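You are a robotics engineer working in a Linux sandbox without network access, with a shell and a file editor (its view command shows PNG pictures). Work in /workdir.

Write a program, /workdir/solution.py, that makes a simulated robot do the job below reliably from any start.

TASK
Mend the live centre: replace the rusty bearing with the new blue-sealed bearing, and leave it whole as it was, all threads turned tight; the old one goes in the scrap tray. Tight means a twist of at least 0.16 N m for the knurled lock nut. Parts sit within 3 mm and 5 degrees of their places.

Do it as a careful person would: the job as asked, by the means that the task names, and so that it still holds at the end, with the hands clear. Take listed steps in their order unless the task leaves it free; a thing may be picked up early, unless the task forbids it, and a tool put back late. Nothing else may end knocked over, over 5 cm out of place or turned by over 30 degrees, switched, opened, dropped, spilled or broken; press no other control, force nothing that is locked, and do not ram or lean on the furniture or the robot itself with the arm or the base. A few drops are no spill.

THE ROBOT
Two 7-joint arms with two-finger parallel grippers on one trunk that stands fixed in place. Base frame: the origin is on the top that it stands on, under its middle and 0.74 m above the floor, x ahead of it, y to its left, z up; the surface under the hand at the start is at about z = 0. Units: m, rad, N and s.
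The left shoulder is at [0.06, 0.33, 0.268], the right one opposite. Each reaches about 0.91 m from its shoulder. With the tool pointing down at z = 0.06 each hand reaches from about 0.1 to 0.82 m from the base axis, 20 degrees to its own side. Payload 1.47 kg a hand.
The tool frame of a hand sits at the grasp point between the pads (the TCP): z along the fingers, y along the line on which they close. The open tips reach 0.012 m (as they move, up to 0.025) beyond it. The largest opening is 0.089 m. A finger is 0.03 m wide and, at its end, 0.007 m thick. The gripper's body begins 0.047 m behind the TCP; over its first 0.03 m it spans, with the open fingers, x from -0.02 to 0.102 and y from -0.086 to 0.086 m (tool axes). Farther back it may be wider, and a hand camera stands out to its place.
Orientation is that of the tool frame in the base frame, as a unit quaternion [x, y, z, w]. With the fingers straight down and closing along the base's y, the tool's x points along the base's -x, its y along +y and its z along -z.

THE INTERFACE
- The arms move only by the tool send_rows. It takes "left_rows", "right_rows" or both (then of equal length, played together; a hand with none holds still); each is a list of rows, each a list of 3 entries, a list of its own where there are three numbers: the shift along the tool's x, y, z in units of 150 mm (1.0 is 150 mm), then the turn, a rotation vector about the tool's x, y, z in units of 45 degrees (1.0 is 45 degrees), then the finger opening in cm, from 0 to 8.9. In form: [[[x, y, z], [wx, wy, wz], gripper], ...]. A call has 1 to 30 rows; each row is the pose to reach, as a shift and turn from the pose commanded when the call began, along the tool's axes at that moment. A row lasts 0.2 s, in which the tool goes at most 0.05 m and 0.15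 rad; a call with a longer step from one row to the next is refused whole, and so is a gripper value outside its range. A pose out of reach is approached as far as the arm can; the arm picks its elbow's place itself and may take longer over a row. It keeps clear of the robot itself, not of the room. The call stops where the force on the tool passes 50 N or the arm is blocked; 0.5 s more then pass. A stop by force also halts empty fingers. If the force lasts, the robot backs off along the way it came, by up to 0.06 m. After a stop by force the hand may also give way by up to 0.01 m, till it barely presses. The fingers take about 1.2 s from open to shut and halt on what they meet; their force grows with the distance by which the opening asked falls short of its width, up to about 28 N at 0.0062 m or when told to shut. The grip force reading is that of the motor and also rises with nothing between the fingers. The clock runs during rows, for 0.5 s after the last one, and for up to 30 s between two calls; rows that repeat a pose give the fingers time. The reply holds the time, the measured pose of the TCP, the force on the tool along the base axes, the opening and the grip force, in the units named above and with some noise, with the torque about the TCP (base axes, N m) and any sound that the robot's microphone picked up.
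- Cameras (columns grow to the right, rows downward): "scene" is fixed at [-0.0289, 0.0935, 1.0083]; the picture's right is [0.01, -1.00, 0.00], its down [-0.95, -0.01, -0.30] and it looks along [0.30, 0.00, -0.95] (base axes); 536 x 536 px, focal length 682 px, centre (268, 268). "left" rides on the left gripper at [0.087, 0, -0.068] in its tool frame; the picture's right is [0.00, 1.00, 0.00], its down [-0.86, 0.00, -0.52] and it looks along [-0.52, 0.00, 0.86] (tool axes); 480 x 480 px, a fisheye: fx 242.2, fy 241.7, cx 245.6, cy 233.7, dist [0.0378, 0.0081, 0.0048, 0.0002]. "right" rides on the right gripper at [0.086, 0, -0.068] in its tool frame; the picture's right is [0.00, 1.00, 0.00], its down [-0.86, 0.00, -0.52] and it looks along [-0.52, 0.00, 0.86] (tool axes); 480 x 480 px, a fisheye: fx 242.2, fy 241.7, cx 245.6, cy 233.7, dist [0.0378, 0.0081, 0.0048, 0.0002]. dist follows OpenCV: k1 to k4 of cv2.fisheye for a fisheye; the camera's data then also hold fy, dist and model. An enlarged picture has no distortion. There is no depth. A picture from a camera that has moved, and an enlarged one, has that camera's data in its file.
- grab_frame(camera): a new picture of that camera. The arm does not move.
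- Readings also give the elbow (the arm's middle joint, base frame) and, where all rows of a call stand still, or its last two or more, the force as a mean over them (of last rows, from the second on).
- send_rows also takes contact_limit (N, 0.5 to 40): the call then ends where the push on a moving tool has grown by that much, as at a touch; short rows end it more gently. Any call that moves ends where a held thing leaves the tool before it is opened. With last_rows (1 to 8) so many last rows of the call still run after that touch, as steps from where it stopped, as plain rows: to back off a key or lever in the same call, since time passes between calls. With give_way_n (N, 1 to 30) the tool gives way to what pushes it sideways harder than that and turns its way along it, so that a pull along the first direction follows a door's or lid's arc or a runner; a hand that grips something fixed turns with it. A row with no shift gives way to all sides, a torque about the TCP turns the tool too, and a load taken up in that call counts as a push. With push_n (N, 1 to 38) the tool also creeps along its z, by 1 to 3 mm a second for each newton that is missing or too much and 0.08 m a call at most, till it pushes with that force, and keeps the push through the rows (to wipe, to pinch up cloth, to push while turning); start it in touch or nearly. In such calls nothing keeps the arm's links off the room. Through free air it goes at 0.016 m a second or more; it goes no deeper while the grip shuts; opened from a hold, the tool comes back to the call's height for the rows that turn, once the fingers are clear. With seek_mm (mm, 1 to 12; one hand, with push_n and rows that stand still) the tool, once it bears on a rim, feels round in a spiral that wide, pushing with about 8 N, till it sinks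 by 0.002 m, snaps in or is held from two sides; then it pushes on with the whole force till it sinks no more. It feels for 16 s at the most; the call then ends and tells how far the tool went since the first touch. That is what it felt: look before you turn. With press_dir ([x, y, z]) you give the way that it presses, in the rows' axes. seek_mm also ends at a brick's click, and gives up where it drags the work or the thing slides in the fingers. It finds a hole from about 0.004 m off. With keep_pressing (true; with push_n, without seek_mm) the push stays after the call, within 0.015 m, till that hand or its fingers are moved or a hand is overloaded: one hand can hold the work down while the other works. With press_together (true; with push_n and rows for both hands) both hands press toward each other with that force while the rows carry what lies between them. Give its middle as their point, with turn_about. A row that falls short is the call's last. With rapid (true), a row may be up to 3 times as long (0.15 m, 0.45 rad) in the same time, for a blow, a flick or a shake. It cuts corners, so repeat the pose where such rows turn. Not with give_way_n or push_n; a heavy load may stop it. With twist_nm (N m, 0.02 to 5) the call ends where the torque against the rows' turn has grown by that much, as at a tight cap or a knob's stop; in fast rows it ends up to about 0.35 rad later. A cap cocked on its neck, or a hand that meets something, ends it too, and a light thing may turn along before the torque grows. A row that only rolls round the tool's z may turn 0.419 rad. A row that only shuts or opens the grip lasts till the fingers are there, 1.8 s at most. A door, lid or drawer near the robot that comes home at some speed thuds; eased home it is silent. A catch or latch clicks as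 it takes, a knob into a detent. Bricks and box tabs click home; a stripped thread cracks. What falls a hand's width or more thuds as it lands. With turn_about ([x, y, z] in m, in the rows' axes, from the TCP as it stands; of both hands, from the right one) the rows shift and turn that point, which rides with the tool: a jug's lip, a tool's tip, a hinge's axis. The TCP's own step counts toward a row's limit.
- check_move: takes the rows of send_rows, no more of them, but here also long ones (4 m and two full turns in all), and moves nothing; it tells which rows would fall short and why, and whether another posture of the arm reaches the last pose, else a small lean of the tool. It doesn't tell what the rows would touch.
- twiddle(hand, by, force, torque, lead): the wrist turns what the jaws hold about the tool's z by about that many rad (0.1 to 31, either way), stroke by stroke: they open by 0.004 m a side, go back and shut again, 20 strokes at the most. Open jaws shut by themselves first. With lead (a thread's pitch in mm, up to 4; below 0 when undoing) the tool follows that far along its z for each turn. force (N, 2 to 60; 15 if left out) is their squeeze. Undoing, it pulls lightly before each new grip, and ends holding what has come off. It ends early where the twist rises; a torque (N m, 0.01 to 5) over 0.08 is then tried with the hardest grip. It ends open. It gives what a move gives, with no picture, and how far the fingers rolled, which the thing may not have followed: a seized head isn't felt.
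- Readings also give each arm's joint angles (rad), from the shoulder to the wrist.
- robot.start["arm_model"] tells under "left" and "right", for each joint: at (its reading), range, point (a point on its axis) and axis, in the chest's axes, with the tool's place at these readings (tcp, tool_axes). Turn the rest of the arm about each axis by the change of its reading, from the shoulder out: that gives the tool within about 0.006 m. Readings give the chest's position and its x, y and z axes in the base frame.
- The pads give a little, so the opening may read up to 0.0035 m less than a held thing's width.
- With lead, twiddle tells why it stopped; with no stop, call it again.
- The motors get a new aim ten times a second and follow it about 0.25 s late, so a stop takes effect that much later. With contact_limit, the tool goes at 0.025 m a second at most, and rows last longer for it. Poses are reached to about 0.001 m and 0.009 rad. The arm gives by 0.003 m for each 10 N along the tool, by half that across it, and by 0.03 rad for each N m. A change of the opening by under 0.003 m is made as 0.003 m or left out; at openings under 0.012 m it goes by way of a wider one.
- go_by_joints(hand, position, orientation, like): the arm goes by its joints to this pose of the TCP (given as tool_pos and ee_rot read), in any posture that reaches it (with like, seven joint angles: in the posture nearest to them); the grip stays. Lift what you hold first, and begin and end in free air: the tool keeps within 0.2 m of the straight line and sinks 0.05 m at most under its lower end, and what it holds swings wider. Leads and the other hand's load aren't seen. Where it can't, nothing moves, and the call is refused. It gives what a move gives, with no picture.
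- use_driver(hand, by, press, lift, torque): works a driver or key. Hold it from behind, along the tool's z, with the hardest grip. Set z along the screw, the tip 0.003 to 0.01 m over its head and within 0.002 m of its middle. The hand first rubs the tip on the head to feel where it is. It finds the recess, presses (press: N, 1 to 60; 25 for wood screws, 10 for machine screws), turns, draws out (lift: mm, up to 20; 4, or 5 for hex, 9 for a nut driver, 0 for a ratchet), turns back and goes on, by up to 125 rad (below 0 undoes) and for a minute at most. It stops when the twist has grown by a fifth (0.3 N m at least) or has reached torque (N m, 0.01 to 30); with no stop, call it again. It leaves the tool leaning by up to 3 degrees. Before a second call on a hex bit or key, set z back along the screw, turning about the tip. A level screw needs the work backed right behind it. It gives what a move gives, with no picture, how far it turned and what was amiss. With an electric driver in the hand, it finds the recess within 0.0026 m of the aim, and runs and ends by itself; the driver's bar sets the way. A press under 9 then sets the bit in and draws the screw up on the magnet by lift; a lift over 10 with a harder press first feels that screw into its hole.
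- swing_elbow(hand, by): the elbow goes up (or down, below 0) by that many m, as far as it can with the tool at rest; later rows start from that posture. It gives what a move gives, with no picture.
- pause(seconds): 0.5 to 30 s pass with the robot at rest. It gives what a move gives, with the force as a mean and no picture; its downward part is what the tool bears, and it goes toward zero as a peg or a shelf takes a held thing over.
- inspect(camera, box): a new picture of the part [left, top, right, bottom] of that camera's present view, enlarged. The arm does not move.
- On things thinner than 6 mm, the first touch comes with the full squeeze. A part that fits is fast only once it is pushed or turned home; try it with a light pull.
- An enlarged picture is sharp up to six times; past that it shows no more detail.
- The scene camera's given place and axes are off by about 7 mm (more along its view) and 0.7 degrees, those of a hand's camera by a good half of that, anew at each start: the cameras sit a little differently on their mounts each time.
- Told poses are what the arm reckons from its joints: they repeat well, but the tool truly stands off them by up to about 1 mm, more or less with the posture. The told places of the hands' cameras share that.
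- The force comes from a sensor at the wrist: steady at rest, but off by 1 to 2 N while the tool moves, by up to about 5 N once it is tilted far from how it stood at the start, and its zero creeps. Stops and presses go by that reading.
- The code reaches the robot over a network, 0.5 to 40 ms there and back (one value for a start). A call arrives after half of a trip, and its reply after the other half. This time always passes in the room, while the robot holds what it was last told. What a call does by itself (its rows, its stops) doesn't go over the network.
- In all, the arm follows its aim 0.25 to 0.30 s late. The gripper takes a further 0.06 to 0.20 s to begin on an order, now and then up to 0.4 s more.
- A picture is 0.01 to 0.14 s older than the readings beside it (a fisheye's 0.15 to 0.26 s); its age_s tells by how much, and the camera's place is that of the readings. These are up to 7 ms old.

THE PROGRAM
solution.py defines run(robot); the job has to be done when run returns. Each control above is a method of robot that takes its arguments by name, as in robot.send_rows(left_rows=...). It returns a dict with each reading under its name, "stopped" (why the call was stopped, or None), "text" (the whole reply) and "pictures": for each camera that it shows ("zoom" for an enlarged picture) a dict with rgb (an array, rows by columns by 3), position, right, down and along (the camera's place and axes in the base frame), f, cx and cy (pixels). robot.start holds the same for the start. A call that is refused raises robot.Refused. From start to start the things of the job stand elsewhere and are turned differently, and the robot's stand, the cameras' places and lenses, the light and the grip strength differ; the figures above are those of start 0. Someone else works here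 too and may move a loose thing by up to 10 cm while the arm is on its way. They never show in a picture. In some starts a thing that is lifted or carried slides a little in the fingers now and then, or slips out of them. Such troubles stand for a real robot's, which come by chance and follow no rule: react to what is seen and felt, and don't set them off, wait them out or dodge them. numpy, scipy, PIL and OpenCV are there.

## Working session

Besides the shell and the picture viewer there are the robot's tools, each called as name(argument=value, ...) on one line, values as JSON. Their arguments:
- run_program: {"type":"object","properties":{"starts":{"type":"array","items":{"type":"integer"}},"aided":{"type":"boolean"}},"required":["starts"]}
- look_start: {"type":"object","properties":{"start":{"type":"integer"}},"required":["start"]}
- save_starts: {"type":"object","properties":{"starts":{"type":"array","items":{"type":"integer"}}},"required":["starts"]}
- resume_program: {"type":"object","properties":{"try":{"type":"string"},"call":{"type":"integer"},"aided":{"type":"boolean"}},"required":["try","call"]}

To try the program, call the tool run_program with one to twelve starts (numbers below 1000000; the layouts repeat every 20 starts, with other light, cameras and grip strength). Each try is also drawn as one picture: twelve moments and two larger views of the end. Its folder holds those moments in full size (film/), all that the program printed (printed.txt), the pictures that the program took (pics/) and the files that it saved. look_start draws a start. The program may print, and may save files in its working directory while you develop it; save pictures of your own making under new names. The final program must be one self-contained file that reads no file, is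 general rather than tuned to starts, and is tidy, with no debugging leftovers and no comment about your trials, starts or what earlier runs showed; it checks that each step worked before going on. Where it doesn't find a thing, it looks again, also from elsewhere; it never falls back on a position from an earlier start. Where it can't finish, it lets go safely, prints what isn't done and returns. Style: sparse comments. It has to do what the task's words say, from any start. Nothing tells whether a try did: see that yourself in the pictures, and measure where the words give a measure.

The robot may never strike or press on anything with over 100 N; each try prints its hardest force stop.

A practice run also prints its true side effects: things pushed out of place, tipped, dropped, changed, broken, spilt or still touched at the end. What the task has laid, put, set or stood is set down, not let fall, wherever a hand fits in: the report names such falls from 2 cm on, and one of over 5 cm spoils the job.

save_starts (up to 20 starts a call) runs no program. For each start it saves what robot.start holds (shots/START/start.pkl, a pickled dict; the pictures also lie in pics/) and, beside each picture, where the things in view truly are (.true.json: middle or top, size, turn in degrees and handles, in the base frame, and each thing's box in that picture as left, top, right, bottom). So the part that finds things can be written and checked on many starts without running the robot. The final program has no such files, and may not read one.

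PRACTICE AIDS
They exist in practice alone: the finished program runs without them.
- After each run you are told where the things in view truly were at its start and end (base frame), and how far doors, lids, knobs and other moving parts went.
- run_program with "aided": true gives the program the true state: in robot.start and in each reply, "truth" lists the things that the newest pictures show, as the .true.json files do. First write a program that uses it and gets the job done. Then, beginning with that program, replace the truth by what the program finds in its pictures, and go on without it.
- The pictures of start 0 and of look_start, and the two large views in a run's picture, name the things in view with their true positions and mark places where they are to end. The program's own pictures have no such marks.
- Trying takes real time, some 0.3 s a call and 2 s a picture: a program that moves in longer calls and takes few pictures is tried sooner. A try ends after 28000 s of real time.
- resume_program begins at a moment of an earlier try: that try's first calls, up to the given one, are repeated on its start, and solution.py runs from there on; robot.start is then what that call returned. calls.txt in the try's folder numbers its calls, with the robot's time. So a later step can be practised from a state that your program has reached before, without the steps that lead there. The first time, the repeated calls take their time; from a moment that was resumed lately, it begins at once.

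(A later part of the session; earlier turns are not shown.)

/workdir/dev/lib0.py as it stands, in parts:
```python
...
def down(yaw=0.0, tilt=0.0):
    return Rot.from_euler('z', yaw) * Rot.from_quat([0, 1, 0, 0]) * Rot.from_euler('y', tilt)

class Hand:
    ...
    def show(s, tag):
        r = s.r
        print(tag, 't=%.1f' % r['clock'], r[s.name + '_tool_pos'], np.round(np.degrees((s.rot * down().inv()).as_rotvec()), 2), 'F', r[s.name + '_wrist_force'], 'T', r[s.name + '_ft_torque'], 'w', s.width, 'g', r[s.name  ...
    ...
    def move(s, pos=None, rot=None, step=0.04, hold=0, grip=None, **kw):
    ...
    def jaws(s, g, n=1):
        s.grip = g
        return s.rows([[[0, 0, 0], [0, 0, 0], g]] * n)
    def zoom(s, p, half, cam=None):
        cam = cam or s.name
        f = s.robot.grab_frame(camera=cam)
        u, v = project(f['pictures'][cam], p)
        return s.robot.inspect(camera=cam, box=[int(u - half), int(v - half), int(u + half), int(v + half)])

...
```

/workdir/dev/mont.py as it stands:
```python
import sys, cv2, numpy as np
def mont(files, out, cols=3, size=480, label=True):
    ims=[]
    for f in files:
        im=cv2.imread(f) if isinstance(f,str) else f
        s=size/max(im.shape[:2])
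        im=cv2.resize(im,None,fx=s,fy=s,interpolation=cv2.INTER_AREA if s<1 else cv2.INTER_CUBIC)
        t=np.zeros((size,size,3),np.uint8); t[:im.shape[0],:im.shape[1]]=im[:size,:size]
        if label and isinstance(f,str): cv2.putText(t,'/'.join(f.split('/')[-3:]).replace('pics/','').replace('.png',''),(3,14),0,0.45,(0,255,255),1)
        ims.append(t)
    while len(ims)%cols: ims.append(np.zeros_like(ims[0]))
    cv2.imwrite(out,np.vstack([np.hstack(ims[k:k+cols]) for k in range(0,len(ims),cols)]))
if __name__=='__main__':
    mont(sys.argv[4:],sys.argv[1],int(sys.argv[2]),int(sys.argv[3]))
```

View /workdir/runs/003_start3/film.png

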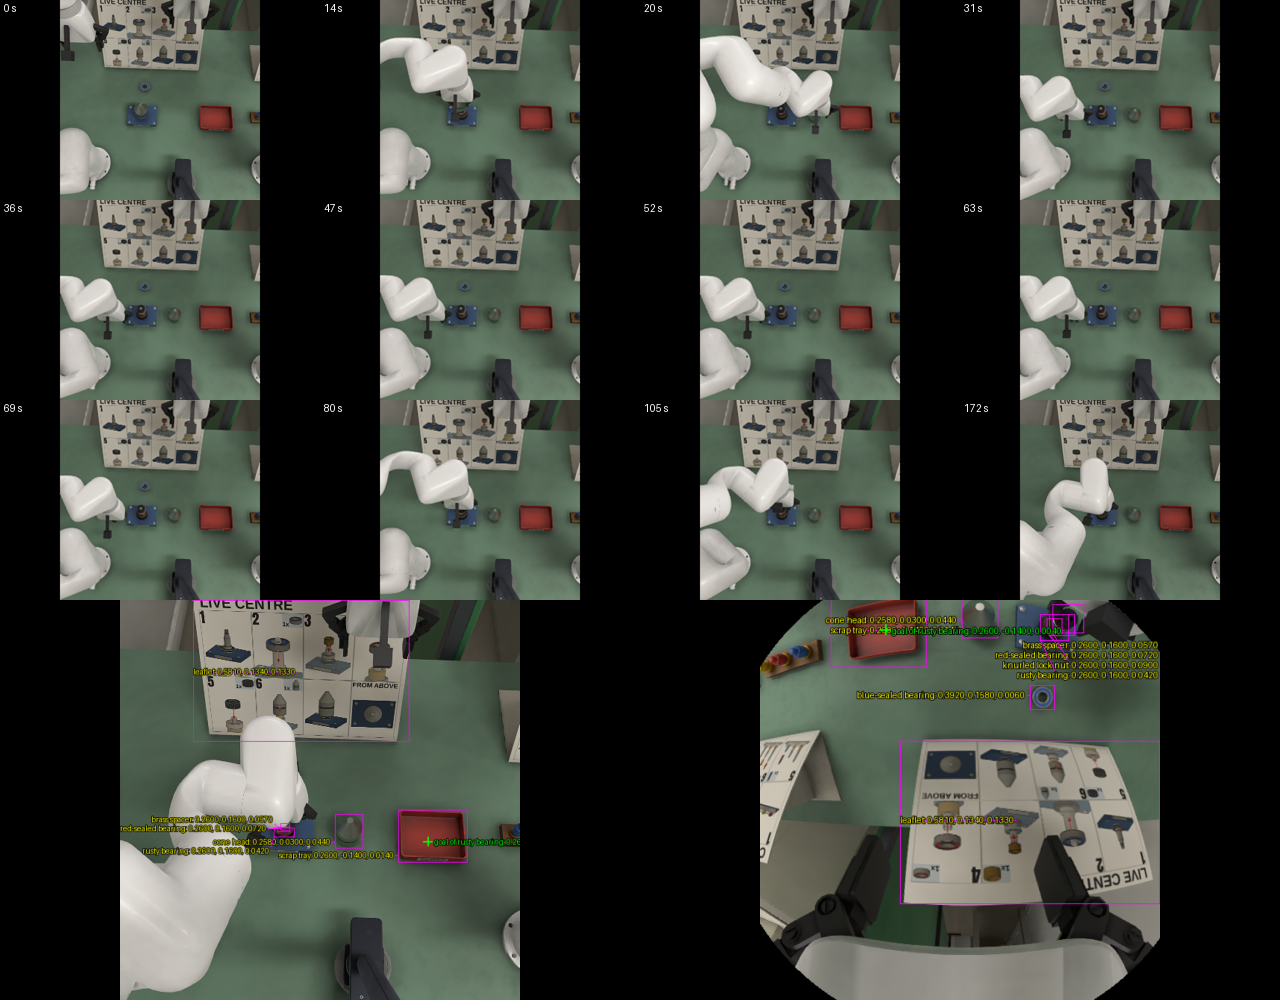

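```bash
cd /workdir; cat >> dev/lib0.py <<'EOF'

def txt(r):
    print('   |', ' | '.join(l for l in r['text'].split('\n') if not l.startswith(('left_', 'right_', 'chest', 'clock'))))

def tru(r, *names):
    for t in r.get('truth', []):
        if any(n in t['name'] for n in names): print('     T', t['name'], t.get('centre'), t.get('yaw'), t.get('tilt'), t.get('foot_top_z'))
EOF
cat dev/lib0.py > solution.py; cat >> solution.py <<'EOF'

def run(robot):
    h = Hand(robot, 'left')
    h.grip = 4.4
    c = np.array([0.26, 0.16])
    h.r = r = robot.twiddle(hand='left', by=-30, force=30, torque=0.6, lead=-1.75); h.show('tw'); txt(r)
    tru(robot.grab_frame(camera='left'), 'nut')
    if h.width > 0.033:
        h.r = r = robot.twiddle(hand='left', by=-30, force=30, torque=0.6, lead=-1.75); h.show('tw'); txt(r)
        tru(robot.grab_frame(camera='left'), 'nut')
    h.grip = 0
    h.move([*c, 0.14], step=0.01, hold=2); h.show('up')
    h.move([*c, 0.14], down(), hold=2); h.show('up')
    h.zoom([*c, 0.1], 70)
    spots = [(0.33, 0.06), (0.33, 0.27), (0.26, 0.27), (0.19, 0.08)]
    def put(s, z):
        h.move([*s, 0.14], down())
        h.move([*s, z + 0.008], down())
        h.move([*s, z - 0.005], down(), step=0.001, contact_limit=2); h.show('set')
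        h.jaws(h.width * 100 + 1.5)
        h.move([*s, 0.08], down())
        tru(h.zoom([*s, 0.01], 50), 'nut', 'bearing', 'spacer')
        h.move([*s, 0.14], down())
    put(spots[0], 0.027)
    for s, z, w in [(spots[1], 0.066 + 0.0265, 5), (spots[2], 0.048 + 0.029, 4.5), (spots[3], 0.036 + 0.026, 5.7)]:
        h.move([*c, 0.14], down(), grip=w)
        h.zoom([*c, 0.06], 50)
        h.move([*c, z], down(), contact_limit=5); h.show('at')
        h.jaws(0); h.show('shut')
        h.zoom([*c, z - 0.02], 60)
        h.move([*c, z + 0.01], down(), step=0.002, hold=2); h.show('lift')
        h.move([*c, 0.14], down(), step=0.005, hold=2); h.show('lift')
        h.zoom([*c, 0.1], 70)
        put(s, 0.027)
    h.move([*c, 0.14], down(), grip=8.9)
    h.zoom([*c, 0.06], 50)
    h.move([c[0] + 0.0, c[1], 0.11], down(0, 0.5), grip=8.9); h.show('tilt')
    h.zoom([*c, 0.06], 70)
    h.move([*c, 0.14], down(), grip=0)
    h.move([c[0], c[1], 0.1], down(), step=0.001, contact_limit=3); h.show('top')
    h.move([*c, 0.14], down())
EOF
```

```text
(no output)
```

resume_program(try="003_start3", call=68, aided=true)

```text
start 3: the program ran to its end; ended at 20385 s after 14595 calls; force stops 3, the hardest at 68 N; side effects: none; picture: runs/004_start3/film.png
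truly, at the start (base frame, m): blue-sealed bearing middle [0.392, 0.158, 0.006], turned -57.0 degrees; cone head middle [0.26, 0.16, 0.076], turned -90.0 degrees; centre scrap top [0.26, -0.14, 0.004], turned -90.0 degrees; leaflet middle [0.581, 0.134, 0.133], turned -90.0 degrees; scrap tray middle [0.26, -0.14, 0.014], turned -90.0 degrees
truly, at the end (base frame, m): blue-sealed bearing middle [0.392, 0.158, 0.006], turned -57.0 degrees; brass spacer middle [0.259, 0.238, 0.009], turned 99.0 degrees; red-sealed bearing middle [0.329, 0.27, 0.006], turned -91.0 degrees; cone head middle [0.241, -0.027, 0.044], turned -91.0 degrees; knurled lock nut middle [0.331, 0.061, 0.007], turned 75.0 degrees; rusty bearing middle [0.26, 0.16, 0.042], turned -90.0 degrees; centre scrap top [0.26, -0.14, 0.004], turned -90.0 degrees; leaflet middle [0.581, 0.134, 0.133], turned -90.0 degrees; scrap tray middle [0.26, -0.14, 0.014], turned -90.0 degrees
 1.4] T [0.03, -0.09, -0.01] w 0.0299 g 27.9 None
lift t=305.5 [0.2604, 0.1596, 0.0876] [-0.23 -0.11  0.  ] F [0.0, -3.6, 0.3] T [0.01, -0.09, -0.01] w 0.0299 g 27.8 None
lift t=308.7 [0.2596, 0.1611, 0.1395] [ 0.23  0.34 -0.11] F [-0.5, -0.5, -0.4] T [0.07, -0.09, -0.02] w 0.0299 g 28.2 None
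set t=20356.4 [0.2601, 0.2702, 0.0803] [0.11 0.   0.  ] F [-5.1, 0.3, -2.6] T [-0.16, -0.79, -0.13] w 0.0 g 22.3 stopped in row 1 (left hand): the held thing left the tool; the commanded pose is now the measured one
     T blue-sealed bearing [0.392, 0.158, 0.006] -57.0 0 [0.0, 0.012]
     T brass spacer [0.259, 0.238, 0.009] 99.0 180 [0.0, 0.018]
     T red-sealed bearing [0.329, 0.27, 0.006] -91.0 0 [0.0, 0.011]
     T knurled lock nut [0.331, 0.061, 0.007] 75.0 0 [0.0, 0.013]
     T rusty bearing [0.26, 0.16, 0.042] -90.0 0 [0.036, 0.048]
at t=20363.5 [0.26, 0.1602, 0.0884] [-0.11  0.    0.  ] F [-5.2, 0.2, -2.5] T [-0.13, -0.79, -0.13] w 0.0563 g 0.0 None
shut t=20365.1 [0.2601, 0.1592, 0.0885] [-0.34 -0.11 -0.11] F [-5.1, -2.4, -2.5] T [-0.2, -0.76, -0.14] w 0.0176 g 28.4 None
lift t=20366.5 [0.2601, 0.1592, 0.0884] [-0.34  0.   -0.11] F [-9.7, -0.2, 8.8] T [-0.19, -0.67, -0.14] w 0.0176 g 27.3 None
lift t=20368.3 [0.2593, 0.1592, 0.0927] [-0.11  0.    0.  ] F [-9.9, 0.6, 3.1] T [0.09, -0.56, -0.18] w 0.0143 g 27.6 stopped in row 6 (left hand): the force on the tool passed its limit at 62 N (the readings are from after the stop); the commanded pose is now the measured one
set t=20371.1 [0.2555, 0.1584, 0.0939] [ 0.92 -2.52  1.26] F [-4.3, 0.5, -2.0] T [-0.09, -0.8, -0.11] w 0.0143 g 27.8 stopped in row 2 (left hand): the force on the tool changed by as much as was asked; the commanded pose now lies on the row's line, as far along as the tool got
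     T blue-sealed bearing [0.392, 0.158, 0.006] -57.0 0 [0.0, 0.012]
     T brass spacer [0.259, 0.238, 0.009] 99.0 180 [0.0, 0.018]
     T red-sealed bearing [0.329, 0.27, 0.006] -91.0 0 [0.0, 0.011]
     T knurled lock nut [0.331, 0.061, 0.007] 75.0 0 [0.0, 0.013]
     T rusty bearing [0.26, 0.16, 0.042] -90.0 0 [0.036, 0.048]
tilt t=20376.5 [0.2228, 0.1174, 0.1337] [ 0.34 -0.11  0.  ] F [-5.0, 0.4, -2.5] T [-0.16, -0.77, -0.14] w 0.0884 g 0.0 None
top t=20384.5 [0.2602, 0.1598, 0.1132] [0.23 0.11 0.  ] F [-5.0, 0.7, -2.2] T [-0.18, -0.75, -0.13] w 0.0 g 22.5 stopped in row 29 (left hand): the force on the tool changed by as much as was asked; the commanded pose now lies on the row's line, as far along as the tool got
```

```bash
cd /workdir; cut -c1-260 runs/004_start3/printed.txt | head -70; sed -n 105,118p runs/004_start3/calls.txt; ls runs/004_start3/pics | grep png | tr '\n' ' '
```

```text
tw t=249.0 [0.2597, 0.159, 0.115] [  0.35  -0.46 -20.04] F [-0.6, -0.3, -0.2] T [0.06, -0.1, 0.0] w 0.0444 g 0.0 None
   | fingers rolled: -15.708 | strokes: 6
     T knurled lock nut [0.26, 0.16, 0.094] -125.0 0 [0.088, 0.101]
tw t=267.0 [0.259, 0.1597, 0.1205] [  0.35  -0.35 -20.04] F [-0.7, -0.2, -0.5] T [0.04, -0.11, -0.01] w 0.0288 g 27.8 it has come off its thread and is still held
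   | fingers rolled: -3.142 | strokes: 2 | stopped: it has come off its thread and is still held
     T knurled lock nut [0.26, 0.161, 0.1] 55.0 1 [0.093, 0.107]
up t=268.5 [0.2599, 0.16, 0.14] [  0.35  -0.35 -20.04] F [-0.4, -0.3, -0.7] T [0.05, -0.07, -0.01] w 0.0288 g 27.7 None
up t=270.1 [0.2598, 0.1597, 0.1406] [0.   0.23 0.23] F [-0.3, -0.3, -0.4] T [0.05, -0.05, 0.0] w 0.0288 g 27.6 None
set t=275.5 [0.3306, 0.0598, 0.0269] [ 0.   -0.23 -0.34] F [-0.7, -0.2, 0.4] T [0.02, -0.1, -0.01] w 0.0288 g 28.1 stopped in row 11 (left hand): the force on the tool changed by as much as was asked; the commanded pose now lies on the row's line, as far along
     T blue-sealed bearing [0.392, 0.158, 0.006] -57.0 0 [0.0, 0.012]
     T brass spacer [0.26, 0.16, 0.057] -90.0 0 [0.048, 0.066]
     T red-sealed bearing [0.26, 0.16, 0.072] -90.0 0 [0.066, 0.077]
     T knurled lock nut [0.331, 0.061, 0.007] 75.0 0 [0.0, 0.013]
     T rusty bearing [0.26, 0.16, 0.042] -90.0 0 [0.036, 0.048]
at t=283.0 [0.2599, 0.1603, 0.0925] [0.11 0.11 0.  ] F [-0.5, -0.4, 0.1] T [0.07, -0.08, 0.0] w 0.0504 g 0.1 None
shut t=284.4 [0.2605, 0.1593, 0.0928] [-0.11  0.11  0.  ] F [-0.2, -2.9, 0.2] T [0.01, -0.05, 0.0] w 0.0348 g 28.2 None
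lift t=286.4 [0.2601, 0.1601, 0.1017] [-0.11  0.11  0.  ] F [-0.4, -2.1, 0.4] T [0.03, -0.09, -0.01] w 0.0348 g 27.6 None
lift t=289.0 [0.2593, 0.1603, 0.1403] [0.   0.11 0.  ] F [-0.2, -0.4, -0.2] T [0.07, -0.06, -0.02] w 0.0348 g 28.1 None
set t=295.2 [0.3302, 0.2697, 0.0271] [-0.11 -0.11  0.  ] F [-0.6, -0.2, 0.7] T [0.07, -0.12, 0.0] w 0.0348 g 28.2 stopped in row 11 (left hand): the force on the tool changed by as much as was asked; the commanded pose now lies on the row's line, as far along 
     T blue-sealed bearing [0.392, 0.158, 0.006] -57.0 0 [0.0, 0.012]
     T brass spacer [0.26, 0.16, 0.057] -90.0 0 [0.048, 0.066]
     T red-sealed bearing [0.329, 0.27, 0.006] -91.0 0 [0.0, 0.011]
     T knurled lock nut [0.331, 0.061, 0.007] 75.0 0 [0.0, 0.013]
     T rusty bearing [0.26, 0.16, 0.042] -90.0 0 [0.036, 0.048]
at t=302.8 [0.2605, 0.16, 0.0874] [-0.11  0.34  0.  ] F [-0.6, -0.3, 0.5] T [0.05, -0.1, 0.0] w 0.0449 g 0.1 None
shut t=304.2 [0.2603, 0.1595, 0.0876] [-0.11 -0.11  0.  ] F [-0.2, -2.2, 1.4] T [0.03, -0.09, -0.01] w 0.0299 g 27.9 None
lift t=305.5 [0.2604, 0.1596, 0.0876] [-0.23 -0.11  0.  ] F [0.0, -3.6, 0.3] T [0.01, -0.09, -0.01] w 0.0299 g 27.8 None
lift t=308.7 [0.2596, 0.1611, 0.1395] [ 0.23  0.34 -0.11] F [-0.5, -0.5, -0.4] T [0.07, -0.09, -0.02] w 0.0299 g 28.2 None
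set t=20356.4 [0.2601, 0.2702, 0.0803] [0.11 0.   0.  ] F [-5.1, 0.3, -2.6] T [-0.16, -0.79, -0.13] w 0.0 g 22.3 stopped in row 1 (left hand): the held thing left the tool; the commanded pose is now the measured one
     T blue-sealed bearing [0.392, 0.158, 0.006] -57.0 0 [0.0, 0.012]
     T brass spacer [0.259, 0.238, 0.009] 99.0 180 [0.0, 0.018]
     T red-sealed bearing [0.329, 0.27, 0.006] -91.0 0 [0.0, 0.011]
     T knurled lock nut [0.331, 0.061, 0.007] 75.0 0 [0.0, 0.013]
     T rusty bearing [0.26, 0.16, 0.042] -90.0 0 [0.036, 0.048]
at t=20363.5 [0.26, 0.1602, 0.0884] [-0.11  0.    0.  ] F [-5.2, 0.2, -2.5] T [-0.13, -0.79, -0.13] w 0.0563 g 0.0 None
shut t=20365.1 [0.2601, 0.1592, 0.0885] [-0.34 -0.11 -0.11] F [-5.1, -2.4, -2.5] T [-0.2, -0.76, -0.14] w 0.0176 g 28.4 None
lift t=20366.5 [0.2601, 0.1592, 0.0884] [-0.34  0.   -0.11] F [-9.7, -0.2, 8.8] T [-0.19, -0.67, -0.14] w 0.0176 g 27.3 None
lift t=20368.3 [0.2593, 0.1592, 0.0927] [-0.11  0.    0.  ] F [-9.9, 0.6, 3.1] T [0.09, -0.56, -0.18] w 0.0143 g 27.6 stopped in row 6 (left hand): the force on the tool passed its limit at 62 N (the readings are from after the stop); the commanded pose is now
set t=20371.1 [0.2555, 0.1584, 0.0939] [ 0.92 -2.52  1.26] F [-4.3, 0.5, -2.0] T [-0.09, -0.8, -0.11] w 0.0143 g 27.8 stopped in row 2 (left hand): the force on the tool changed by as much as was asked; the commanded pose now lies on the row's line, as far alo
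     T blue-sealed bearing [0.392, 0.158, 0.006] -57.0 0 [0.0, 0.012]
     T brass spacer [0.259, 0.238, 0.009] 99.0 180 [0.0, 0.018]
     T red-sealed bearing [0.329, 0.27, 0.006] -91.0 0 [0.0, 0.011]
     T knurled lock nut [0.331, 0.061, 0.007] 75.0 0 [0.0, 0.013]
     T rusty bearing [0.26, 0.16, 0.042] -90.0 0 [0.036, 0.048]
tilt t=20376.5 [0.2228, 0.1174, 0.1337] [ 0.34 -0.11  0.  ] F [-5.0, 0.4, -2.5] T [-0.16, -0.77, -0.14] w 0.0884 g 0.0 None
top t=20384.5 [0.2602, 0.1598, 0.1132] [0.23 0.11 0.  ] F [-5.0, 0.7, -2.2] T [-0.18, -0.75, -0.13] w 0.0 g 22.5 stopped in row 29 (left hand): the force on the tool changed by as much as was asked; the commanded pose now lies on the row's line, as far along a
105 300.1 s grab_frame
106 300.1 s inspect
107 302.8 s send_rows
108 304.2 s send_rows
109 304.2 s grab_frame
110 304.3 s inspect
111 305.5 s send_rows
112 308.7 s send_rows
113 308.7 s grab_frame
114 308.8 s inspect
115 310.0 s send_rows
116 311.4 s send_rows
117 314.8 s send_rows
118 315.9 s send_rows
089_left.png 092_left.png 095_left.png 096_zoom.png 102_left.png 103_zoom.png 106_left.png 107_zoom.png 111_left.png 112_zoom.png 115_left.png 116_zoom.png 122_left.png 123_zoom.png 127_left.png 128_zoom.png 131_left.png 132_zoom.png 135_left.png 136_zoom.png 14736_left.png 14737_zoom.png 14740_left.png 14741_zoom.png 14744_left.png 14745_zoom.png 14748_left.png 14749_zoom.png 14755_left.png 14756_zoom.png 14759_left.png 14760_zoom.png 14762_left.png 14763_zoom.png 
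```

View /workdir/runs/004_start3/film.png

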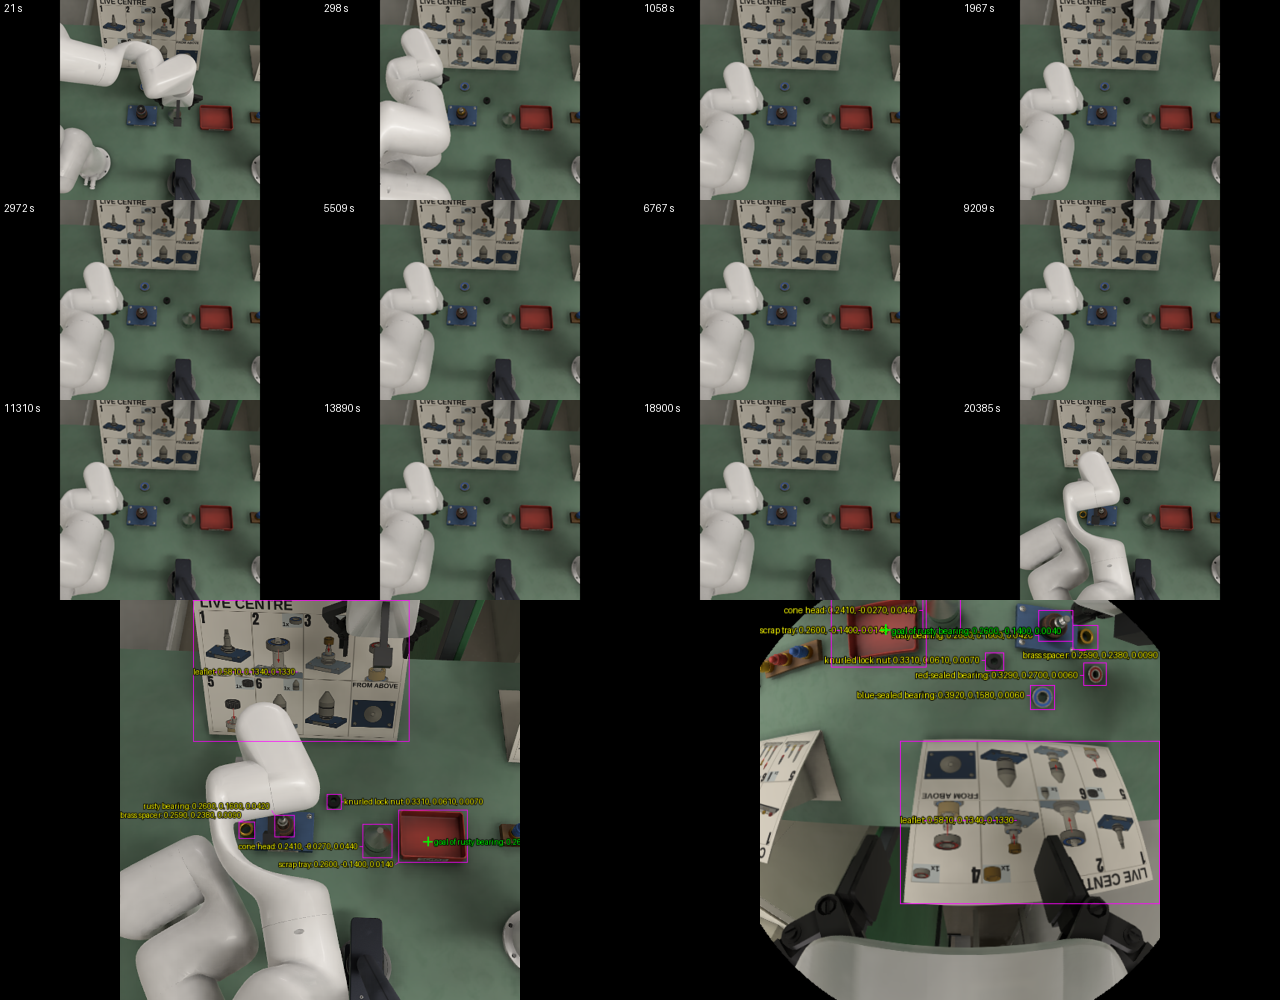

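```bash
cd /workdir; P=runs/004_start3/pics; python3 dev/mont.py pics/a.png 5 380 $P/092_left.png $P/095_left.png $P/096_zoom.png $P/102_left.png $P/103_zoom.png $P/106_left.png $P/107_zoom.png $P/112_zoom.png $P/116_zoom.png $P/122_left.png $P/123_zoom.png $P/127_left.png $P/128_zoom.png $P/132_zoom.png $P/136_zoom.png $P/14737_zoom.png $P/14740_left.png $P/14741_zoom.png $P/14759_left.png $P/14760_zoom.png
```

```text
(no output)
```

View /workdir/pics/a.png

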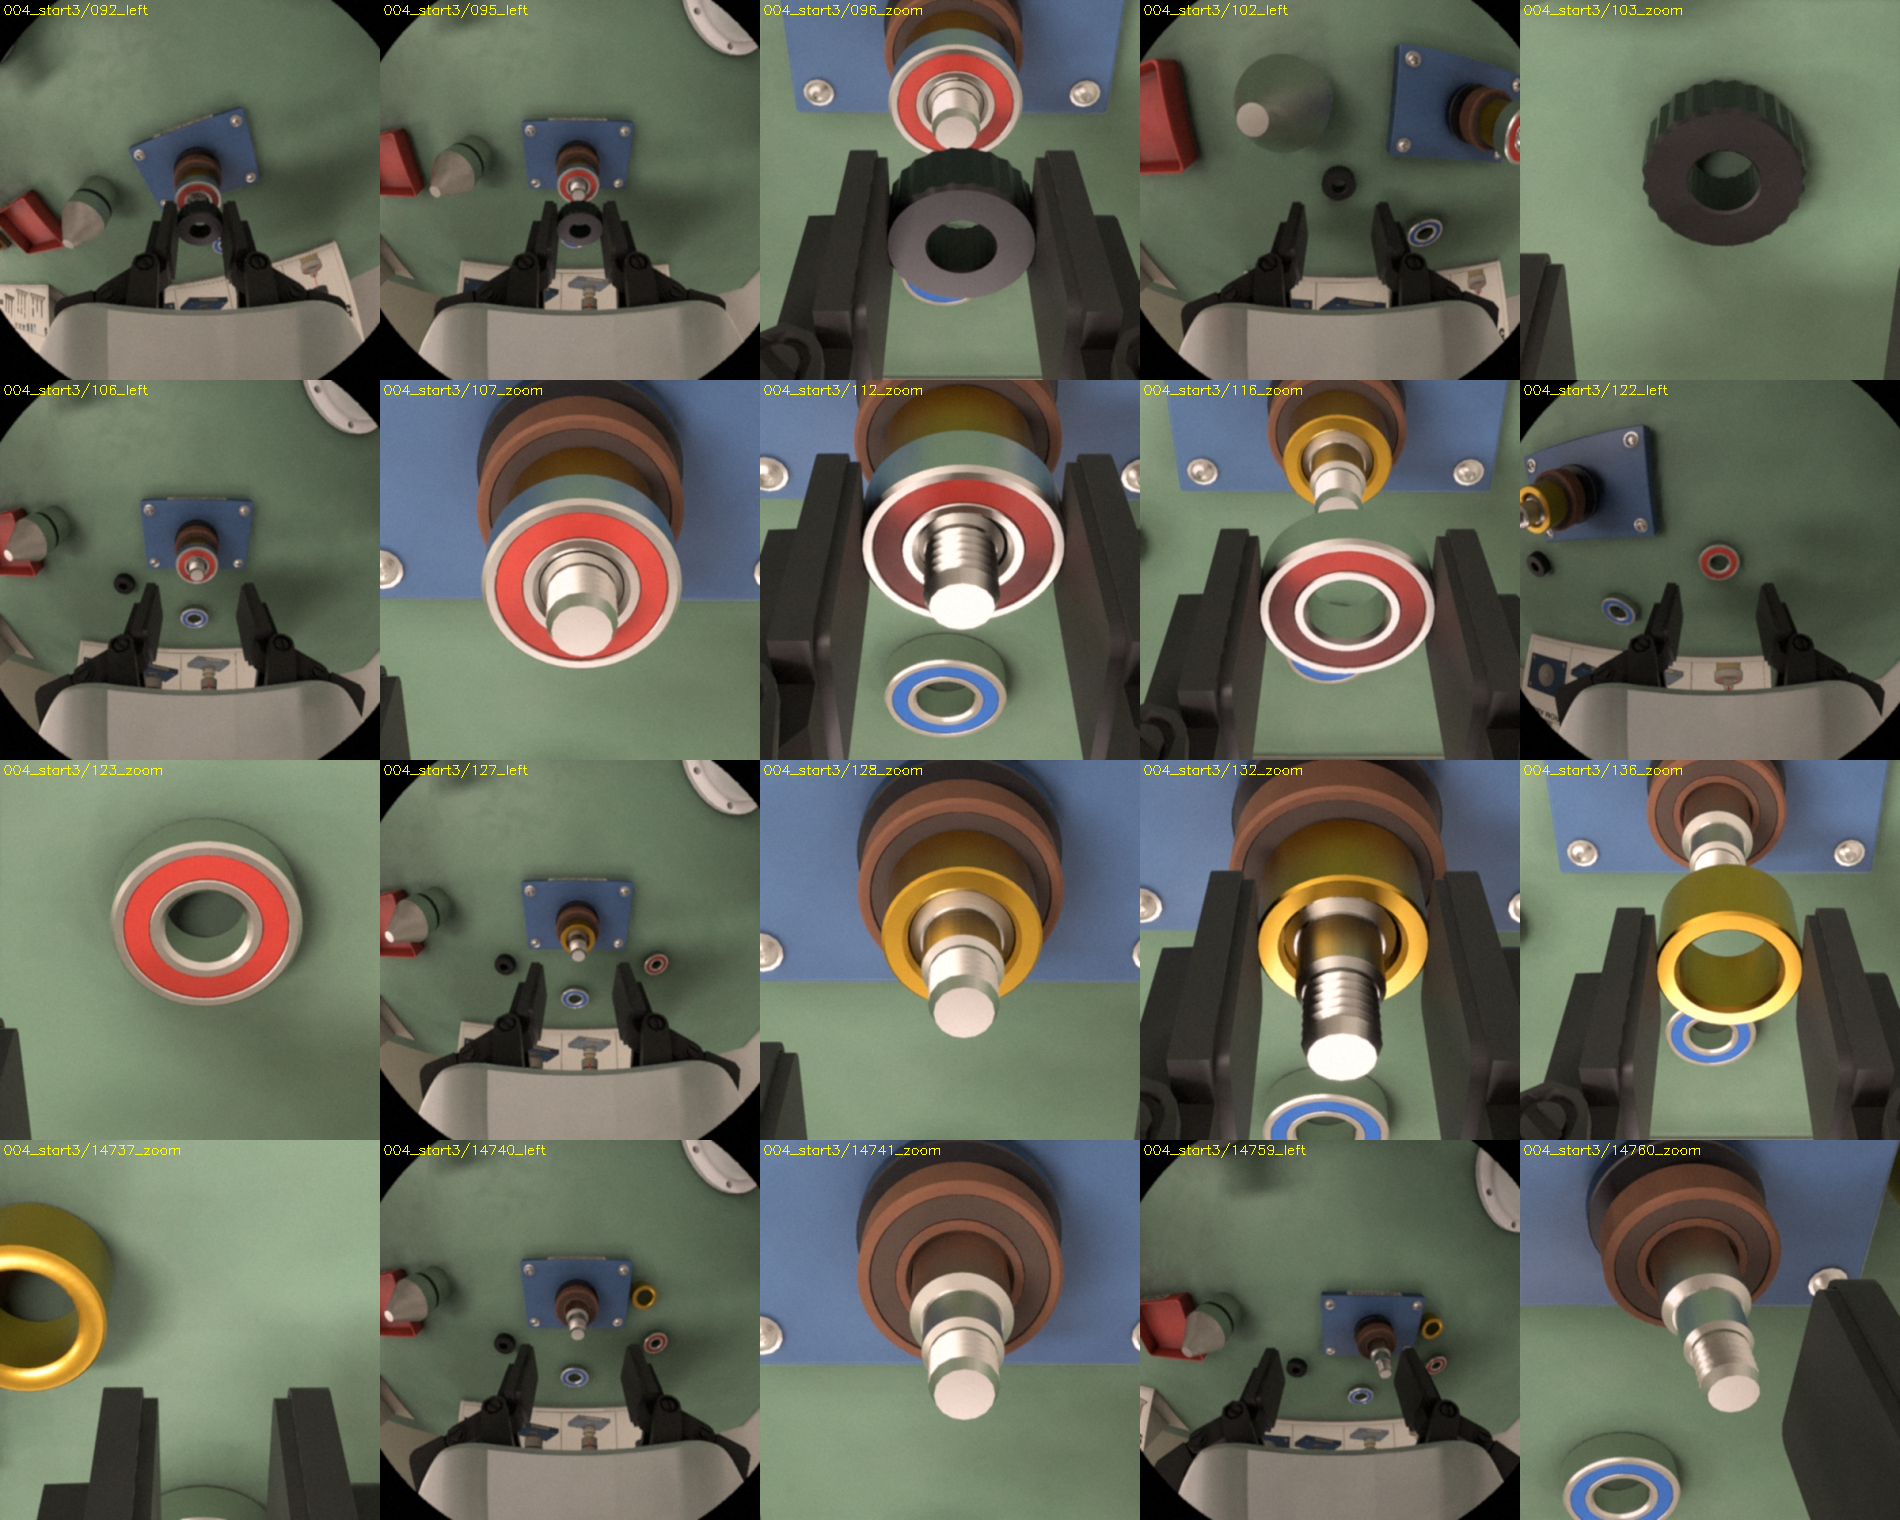

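```bash
cd /workdir; cat > dev/kin0.py <<'EOF'
import numpy as np, pickle
from scipy.spatial.transform import Rotation as Rot
np.set_printoptions(precision=4, suppress=True, linewidth=160)
def rod(a, t):
    K = np.array([[0,-a[2],a[1]],[a[2],0,-a[0]],[-a[1],a[0],0]])
    return np.eye(3)+np.sin(t)*K+(1-np.cos(t))*K@K
def fk(m, q, chest):
    R=np.eye(3); t=np.array(chest,float); P=[];A=[]
    for p,a,q0,qi in zip(m['point'],m['axis'],m['at'],q):
        p=np.array(p);a=np.array(a)/np.linalg.norm(a)
        P.append(R@p+t);A.append(R@a)
        Ri=rod(a,qi-q0); t=t+R@(p-Ri@p); R=R@Ri
    return np.array(P),np.array(A),R@m['tcp']+t,R@np.array(m['tool_axes']).T
if __name__=='__main__':
  for i in (0,7):
    s=pickle.load(open(f'shots/{i}/start.pkl','rb'))
    for h in ('left','right'):
        m=s['arm_model'][h]
        P,A,t,R=fk(m,np.zeros(7),s['chest position'])
        print(i,h,'\n',np.hstack([P,A]),t,'\n',R)
  s=pickle.load(open(f'shots/3/start.pkl','rb'))
  for q in ([1.518, -0.923, -0.524, 2.442, -0.41, 1.557, -1.953],[1.991, 0.014, -1.002, 2.642, 0.035, 0.494, -2.185],[0.682, -0.541, 0.024, 2.918, 0.024, 0.766, 0.679]):
    P,A,t,R=fk(s['arm_model']['left'],q,s['chest position']); print(t,P[3],P[4])
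  for i in range(20):
    s=pickle.load(open(f'shots/{i}/start.pkl','rb')); print(i,s['left_joint angles'],s['right_joint angles'], s['pictures']['left']['f'],s['pictures']['left']['position']-s['left_tool_pos'],s['pictures']['left']['along'], s['pictures']['left']['rgb'].shape)
EOF
python3 dev/kin0.py
```

```text
0 left 
 [[ 0.06    0.33    0.2682  0.      0.     -1.    ]
 [ 0.06    0.33    0.2682  0.      1.      0.    ]
 [ 0.06    0.33    0.5612 -0.0001  0.     -1.    ]
 [ 0.1125  0.33    0.5612 -0.      1.      0.    ]
 [ 0.035   0.33    0.9037 -0.0001  0.0001 -1.    ]
 [ 0.035   0.33    0.9037  0.0001  1.      0.0001]
 [-0.0411  0.3299  1.0007 -0.0001  0.0001 -1.    ]] [-0.041   0.3299  1.1505] 
 [[-1.     -0.0001  0.0001]
 [ 0.0001 -1.     -0.0001]
 [ 0.0001 -0.0001  1.    ]]
0 right 
 [[ 0.06   -0.33    0.2682  0.      0.      1.    ]
 [ 0.06   -0.33    0.2682 -0.      1.      0.    ]
 [ 0.06   -0.33    0.5612 -0.     -0.      1.    ]
 [ 0.1125 -0.33    0.5613 -0.      1.      0.    ]
 [ 0.035  -0.33    0.9038  0.0001  0.      1.    ]
 [ 0.035  -0.33    0.9038 -0.0001  1.      0.    ]
 [-0.041  -0.33    1.0008  0.0002 -0.0001  1.    ]] [-0.0409 -0.3299  1.1506] 
 [[-1.      0.      0.0002]
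 [-0.     -1.     -0.0001]
 [ 0.0002 -0.0001  1.    ]]
7 left 
 [[ 0.0601  0.3299  0.268   0.      0.     -1.    ]
 [ 0.0601  0.3299  0.268   0.0001  1.      0.    ]
 [ 0.0601  0.3299  0.5611 -0.     -0.     -1.    ]
 [ 0.1126  0.3299  0.5611  0.0001  1.     -0.    ]
 [ 0.0352  0.3299  0.9035 -0.0001 -0.0001 -1.    ]
 [ 0.0352  0.3299  0.9035  0.0001  1.     -0.0001]
 [-0.0408  0.3299  1.0005 -0.0001 -0.0001 -1.    ]] [-0.0408  0.3299  1.1503] 
 [[-1.     -0.0001  0.0001]
 [ 0.0001 -1.      0.0001]
 [ 0.0001  0.0001  1.    ]]
7 right 
 [[ 0.0601 -0.3301  0.268   0.      0.      1.    ]
 [ 0.0601 -0.3301  0.268  -0.0001  1.      0.    ]
 [ 0.0601 -0.3301  0.561   0.0001 -0.      1.    ]
 [ 0.1126 -0.3301  0.5611  0.0001  1.      0.    ]
 [ 0.0351 -0.33    0.9036  0.0001  0.      1.    ]
 [ 0.0351 -0.33    0.9036  0.0001  1.     -0.    ]
 [-0.0409 -0.33    1.0006  0.     -0.      1.    ]] [-0.0408 -0.33    1.1504] 
 [[-1.     -0.0001  0.    ]
 [ 0.0001 -1.     -0.    ]
 [ 0.     -0.      1.    ]]
[0.2595 0.1598 0.299 ] [0.0753 0.5372 0.4809] [0.2317 0.2297 0.5461]
[0.2586 0.0292 0.0482] [0.0871 0.2823 0.5604] [0.2161 0.0917 0.2951]
[0.2601 0.1594 0.1056] [-0.0231  0.3957  0.546 ] [0.2021 0.2081 0.3525]
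0 [0.845, -0.717, -0.463, 2.154, -0.298, 1.648, -2.681] [-0.028, 0.045, 0.876, 1.693, -0.037, 1.419, -2.292] 242.2 [-0.0872  0.0006  0.0676] [ 0.5163  0.0004 -0.8565] (480, 480, 3)
1 [-0.833, -0.581, 0.38, 2.255, 0.208, 1.436, 2.604] [0.637, 0.222, 0.11, 1.454, -0.024, 1.468, -2.393] 242.2 [-0.0859  0.0002  0.0676] [ 0.5185  0.0004 -0.8551] (480, 480, 3)
2 [-1.513, -0.246, -0.031, 1.854, -0.009, 1.534, 1.599] [0.555, 0.18, 0.173, 1.555, -0.031, 1.408, -2.412] 242.2 [-0.0856 -0.0004  0.0678] [ 0.5162 -0.0022 -0.8564] (480, 480, 3)
3 [1.408, -1.063, -0.656, 2.145, -0.595, 1.894, -2.304] [0.538, 0.168, 0.18, 1.527, -0.03, 1.45, -2.423] 242.2 [-0.0867 -0.0009  0.0676] [ 0.5161 -0.0008 -0.8565] (480, 480, 3)
4 [-0.75, -0.621, 0.438, 2.225, 0.25, 1.494, 2.735] [0.476, 0.079, 0.173, 1.646, -0.016, 1.419, -2.491] 242.2 [-0.0873 -0.0002  0.0679] [ 0.5177 -0.0004 -0.8556] (480, 480, 3)
5 [0.881, -0.328, -0.225, 1.937, -0.072, 1.524, -2.473] [1.119, -0.534, -0.428, 1.986, -0.213, 1.648, -2.412] 242.2 [-0.0876  0.0005  0.0676] [ 0.516  -0.0017 -0.8566] (480, 480, 3)
6 [1.087, -0.569, -0.443, 2.231, -0.234, 1.438, -2.403] [1.007, -0.396, -0.34, 2.025, -0.131, 1.492, -2.442] 242.2 [-0.0874  0.0002  0.0678] [ 0.5173 -0.0001 -0.8558] (480, 480, 3)
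7 [-1.515, -0.257, -0.03, 1.915, -0.007, 1.482, 1.599] [0.888, -0.07, 0.07, 1.648, 0.003, 1.564, -2.182] 242.2 [-0.0862 -0.0011  0.0676] [ 0.5177  0.0015 -0.8556] (480, 480, 3)
8 [0.684, 0.094, 0.194, 1.641, -0.016, 1.408, -2.26] [-1.199, -0.407, 0.583, 2.135, 0.223, 1.358, 2.436] 242.2 [-0.0872  0.0002  0.0677] [ 0.5177  0.0003 -0.8557] (480, 480, 3)
9 [-0.845, -0.654, 0.339, 2.234, 0.201, 1.534, 2.562] [0.873, -0.093, 0.079, 1.721, 0.007, 1.513, -2.192] 242.2 [-0.0868  0.0006  0.0677] [ 0.5163  0.0032 -0.8563] (480, 480, 3)
10 [-1.548, -0.26, -0.002, 1.939, 0.0, 1.463, 1.592] [0.908, -0.005, 0.089, 1.553, 0.002, 1.592, -2.147] 242.2 [-0.0874 -0.0007  0.0678] [ 0.5185  0.0005 -0.8551] (480, 480, 3)
11 [-1.157, -0.325, 0.585, 1.972, 0.18, 1.445, 2.522] [0.89, -0.063, 0.075, 1.655, 0.005, 1.55, -2.176] 242.2 [-0.0867 -0.0006  0.0677] [ 0.5167 -0.0003 -0.8562] (480, 480, 3)
12 [1.086, -0.103, -0.134, 1.642, -0.016, 1.6, -2.19] [-1.028, -0.456, 0.398, 2.058, 0.173, 1.51, 2.463] 242.2 [-0.0861 -0.0004  0.0674] [ 0.5207  0.0014 -0.8538] (480, 480, 3)
13 [1.386, -0.845, -0.721, 2.101, -0.522, 1.719, -2.368] [0.438, 0.101, 0.232, 1.66, -0.024, 1.384, -2.466] 242.2 [-0.0857  0.0004  0.0675] [ 0.5172 -0.0003 -0.8559] (480, 480, 3)
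14 [0.461, 0.086, 0.194, 1.618, -0.016, 1.44, -2.485] [1.344, -0.895, -0.731, 2.039, -0.565, 1.808, -2.457] 242.2 [-0.086   0.0003  0.0678] [ 0.5178 -0.0011 -0.8555] (480, 480, 3)
15 [-1.478, -0.241, -0.061, 1.822, -0.014, 1.562, 1.604] [0.742, 0.093, 0.129, 1.583, -0.012, 1.466, -2.271] 242.2 [-0.0871 -0.0006  0.0676] [ 0.5174 -0.0026 -0.8557] (480, 480, 3)
16 [-0.965, -0.461, 0.579, 1.97, 0.246, 1.566, 2.705] [0.496, 0.136, 0.197, 1.536, -0.026, 1.473, -2.449] 242.2 [-0.0876  0.0003  0.0677] [ 0.5167  0.0002 -0.8561] (480, 480, 3)
17 [-1.503, -0.265, -0.04, 2.011, -0.01, 1.396, 1.602] [0.675, -0.002, 0.112, 1.564, 0.0, 1.58, -2.354] 242.2 [-0.0859  0.0011  0.0678] [ 0.5179 -0.001  -0.8554] (480, 480, 3)
18 [-0.918, -0.648, 0.363, 2.22, 0.216, 1.538, 2.512] [0.857, -0.093, 0.08, 1.635, 0.007, 1.599, -2.204] 242.2 [-0.0856 -0.0001  0.0675] [ 0.518   0.0009 -0.8554] (480, 480, 3)
19 [-1.518, -0.236, -0.026, 1.798, -0.005, 1.58, 1.599] [0.82, -0.099, 0.112, 1.653, 0.01, 1.588, -2.208] 242.2 [-0.0858 -0.0004  0.0677] [ 0.5185 -0.0001 -0.8551] (480, 480, 3)
```

```bash
cd /workdir; python3 dev/mont.py pics/a.png 8 240 $(for i in $(seq 0 19); do echo shots/$i/pics/000_left.png shots/$i/pics/000_right.png; done)
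```

```text
(no output)
```

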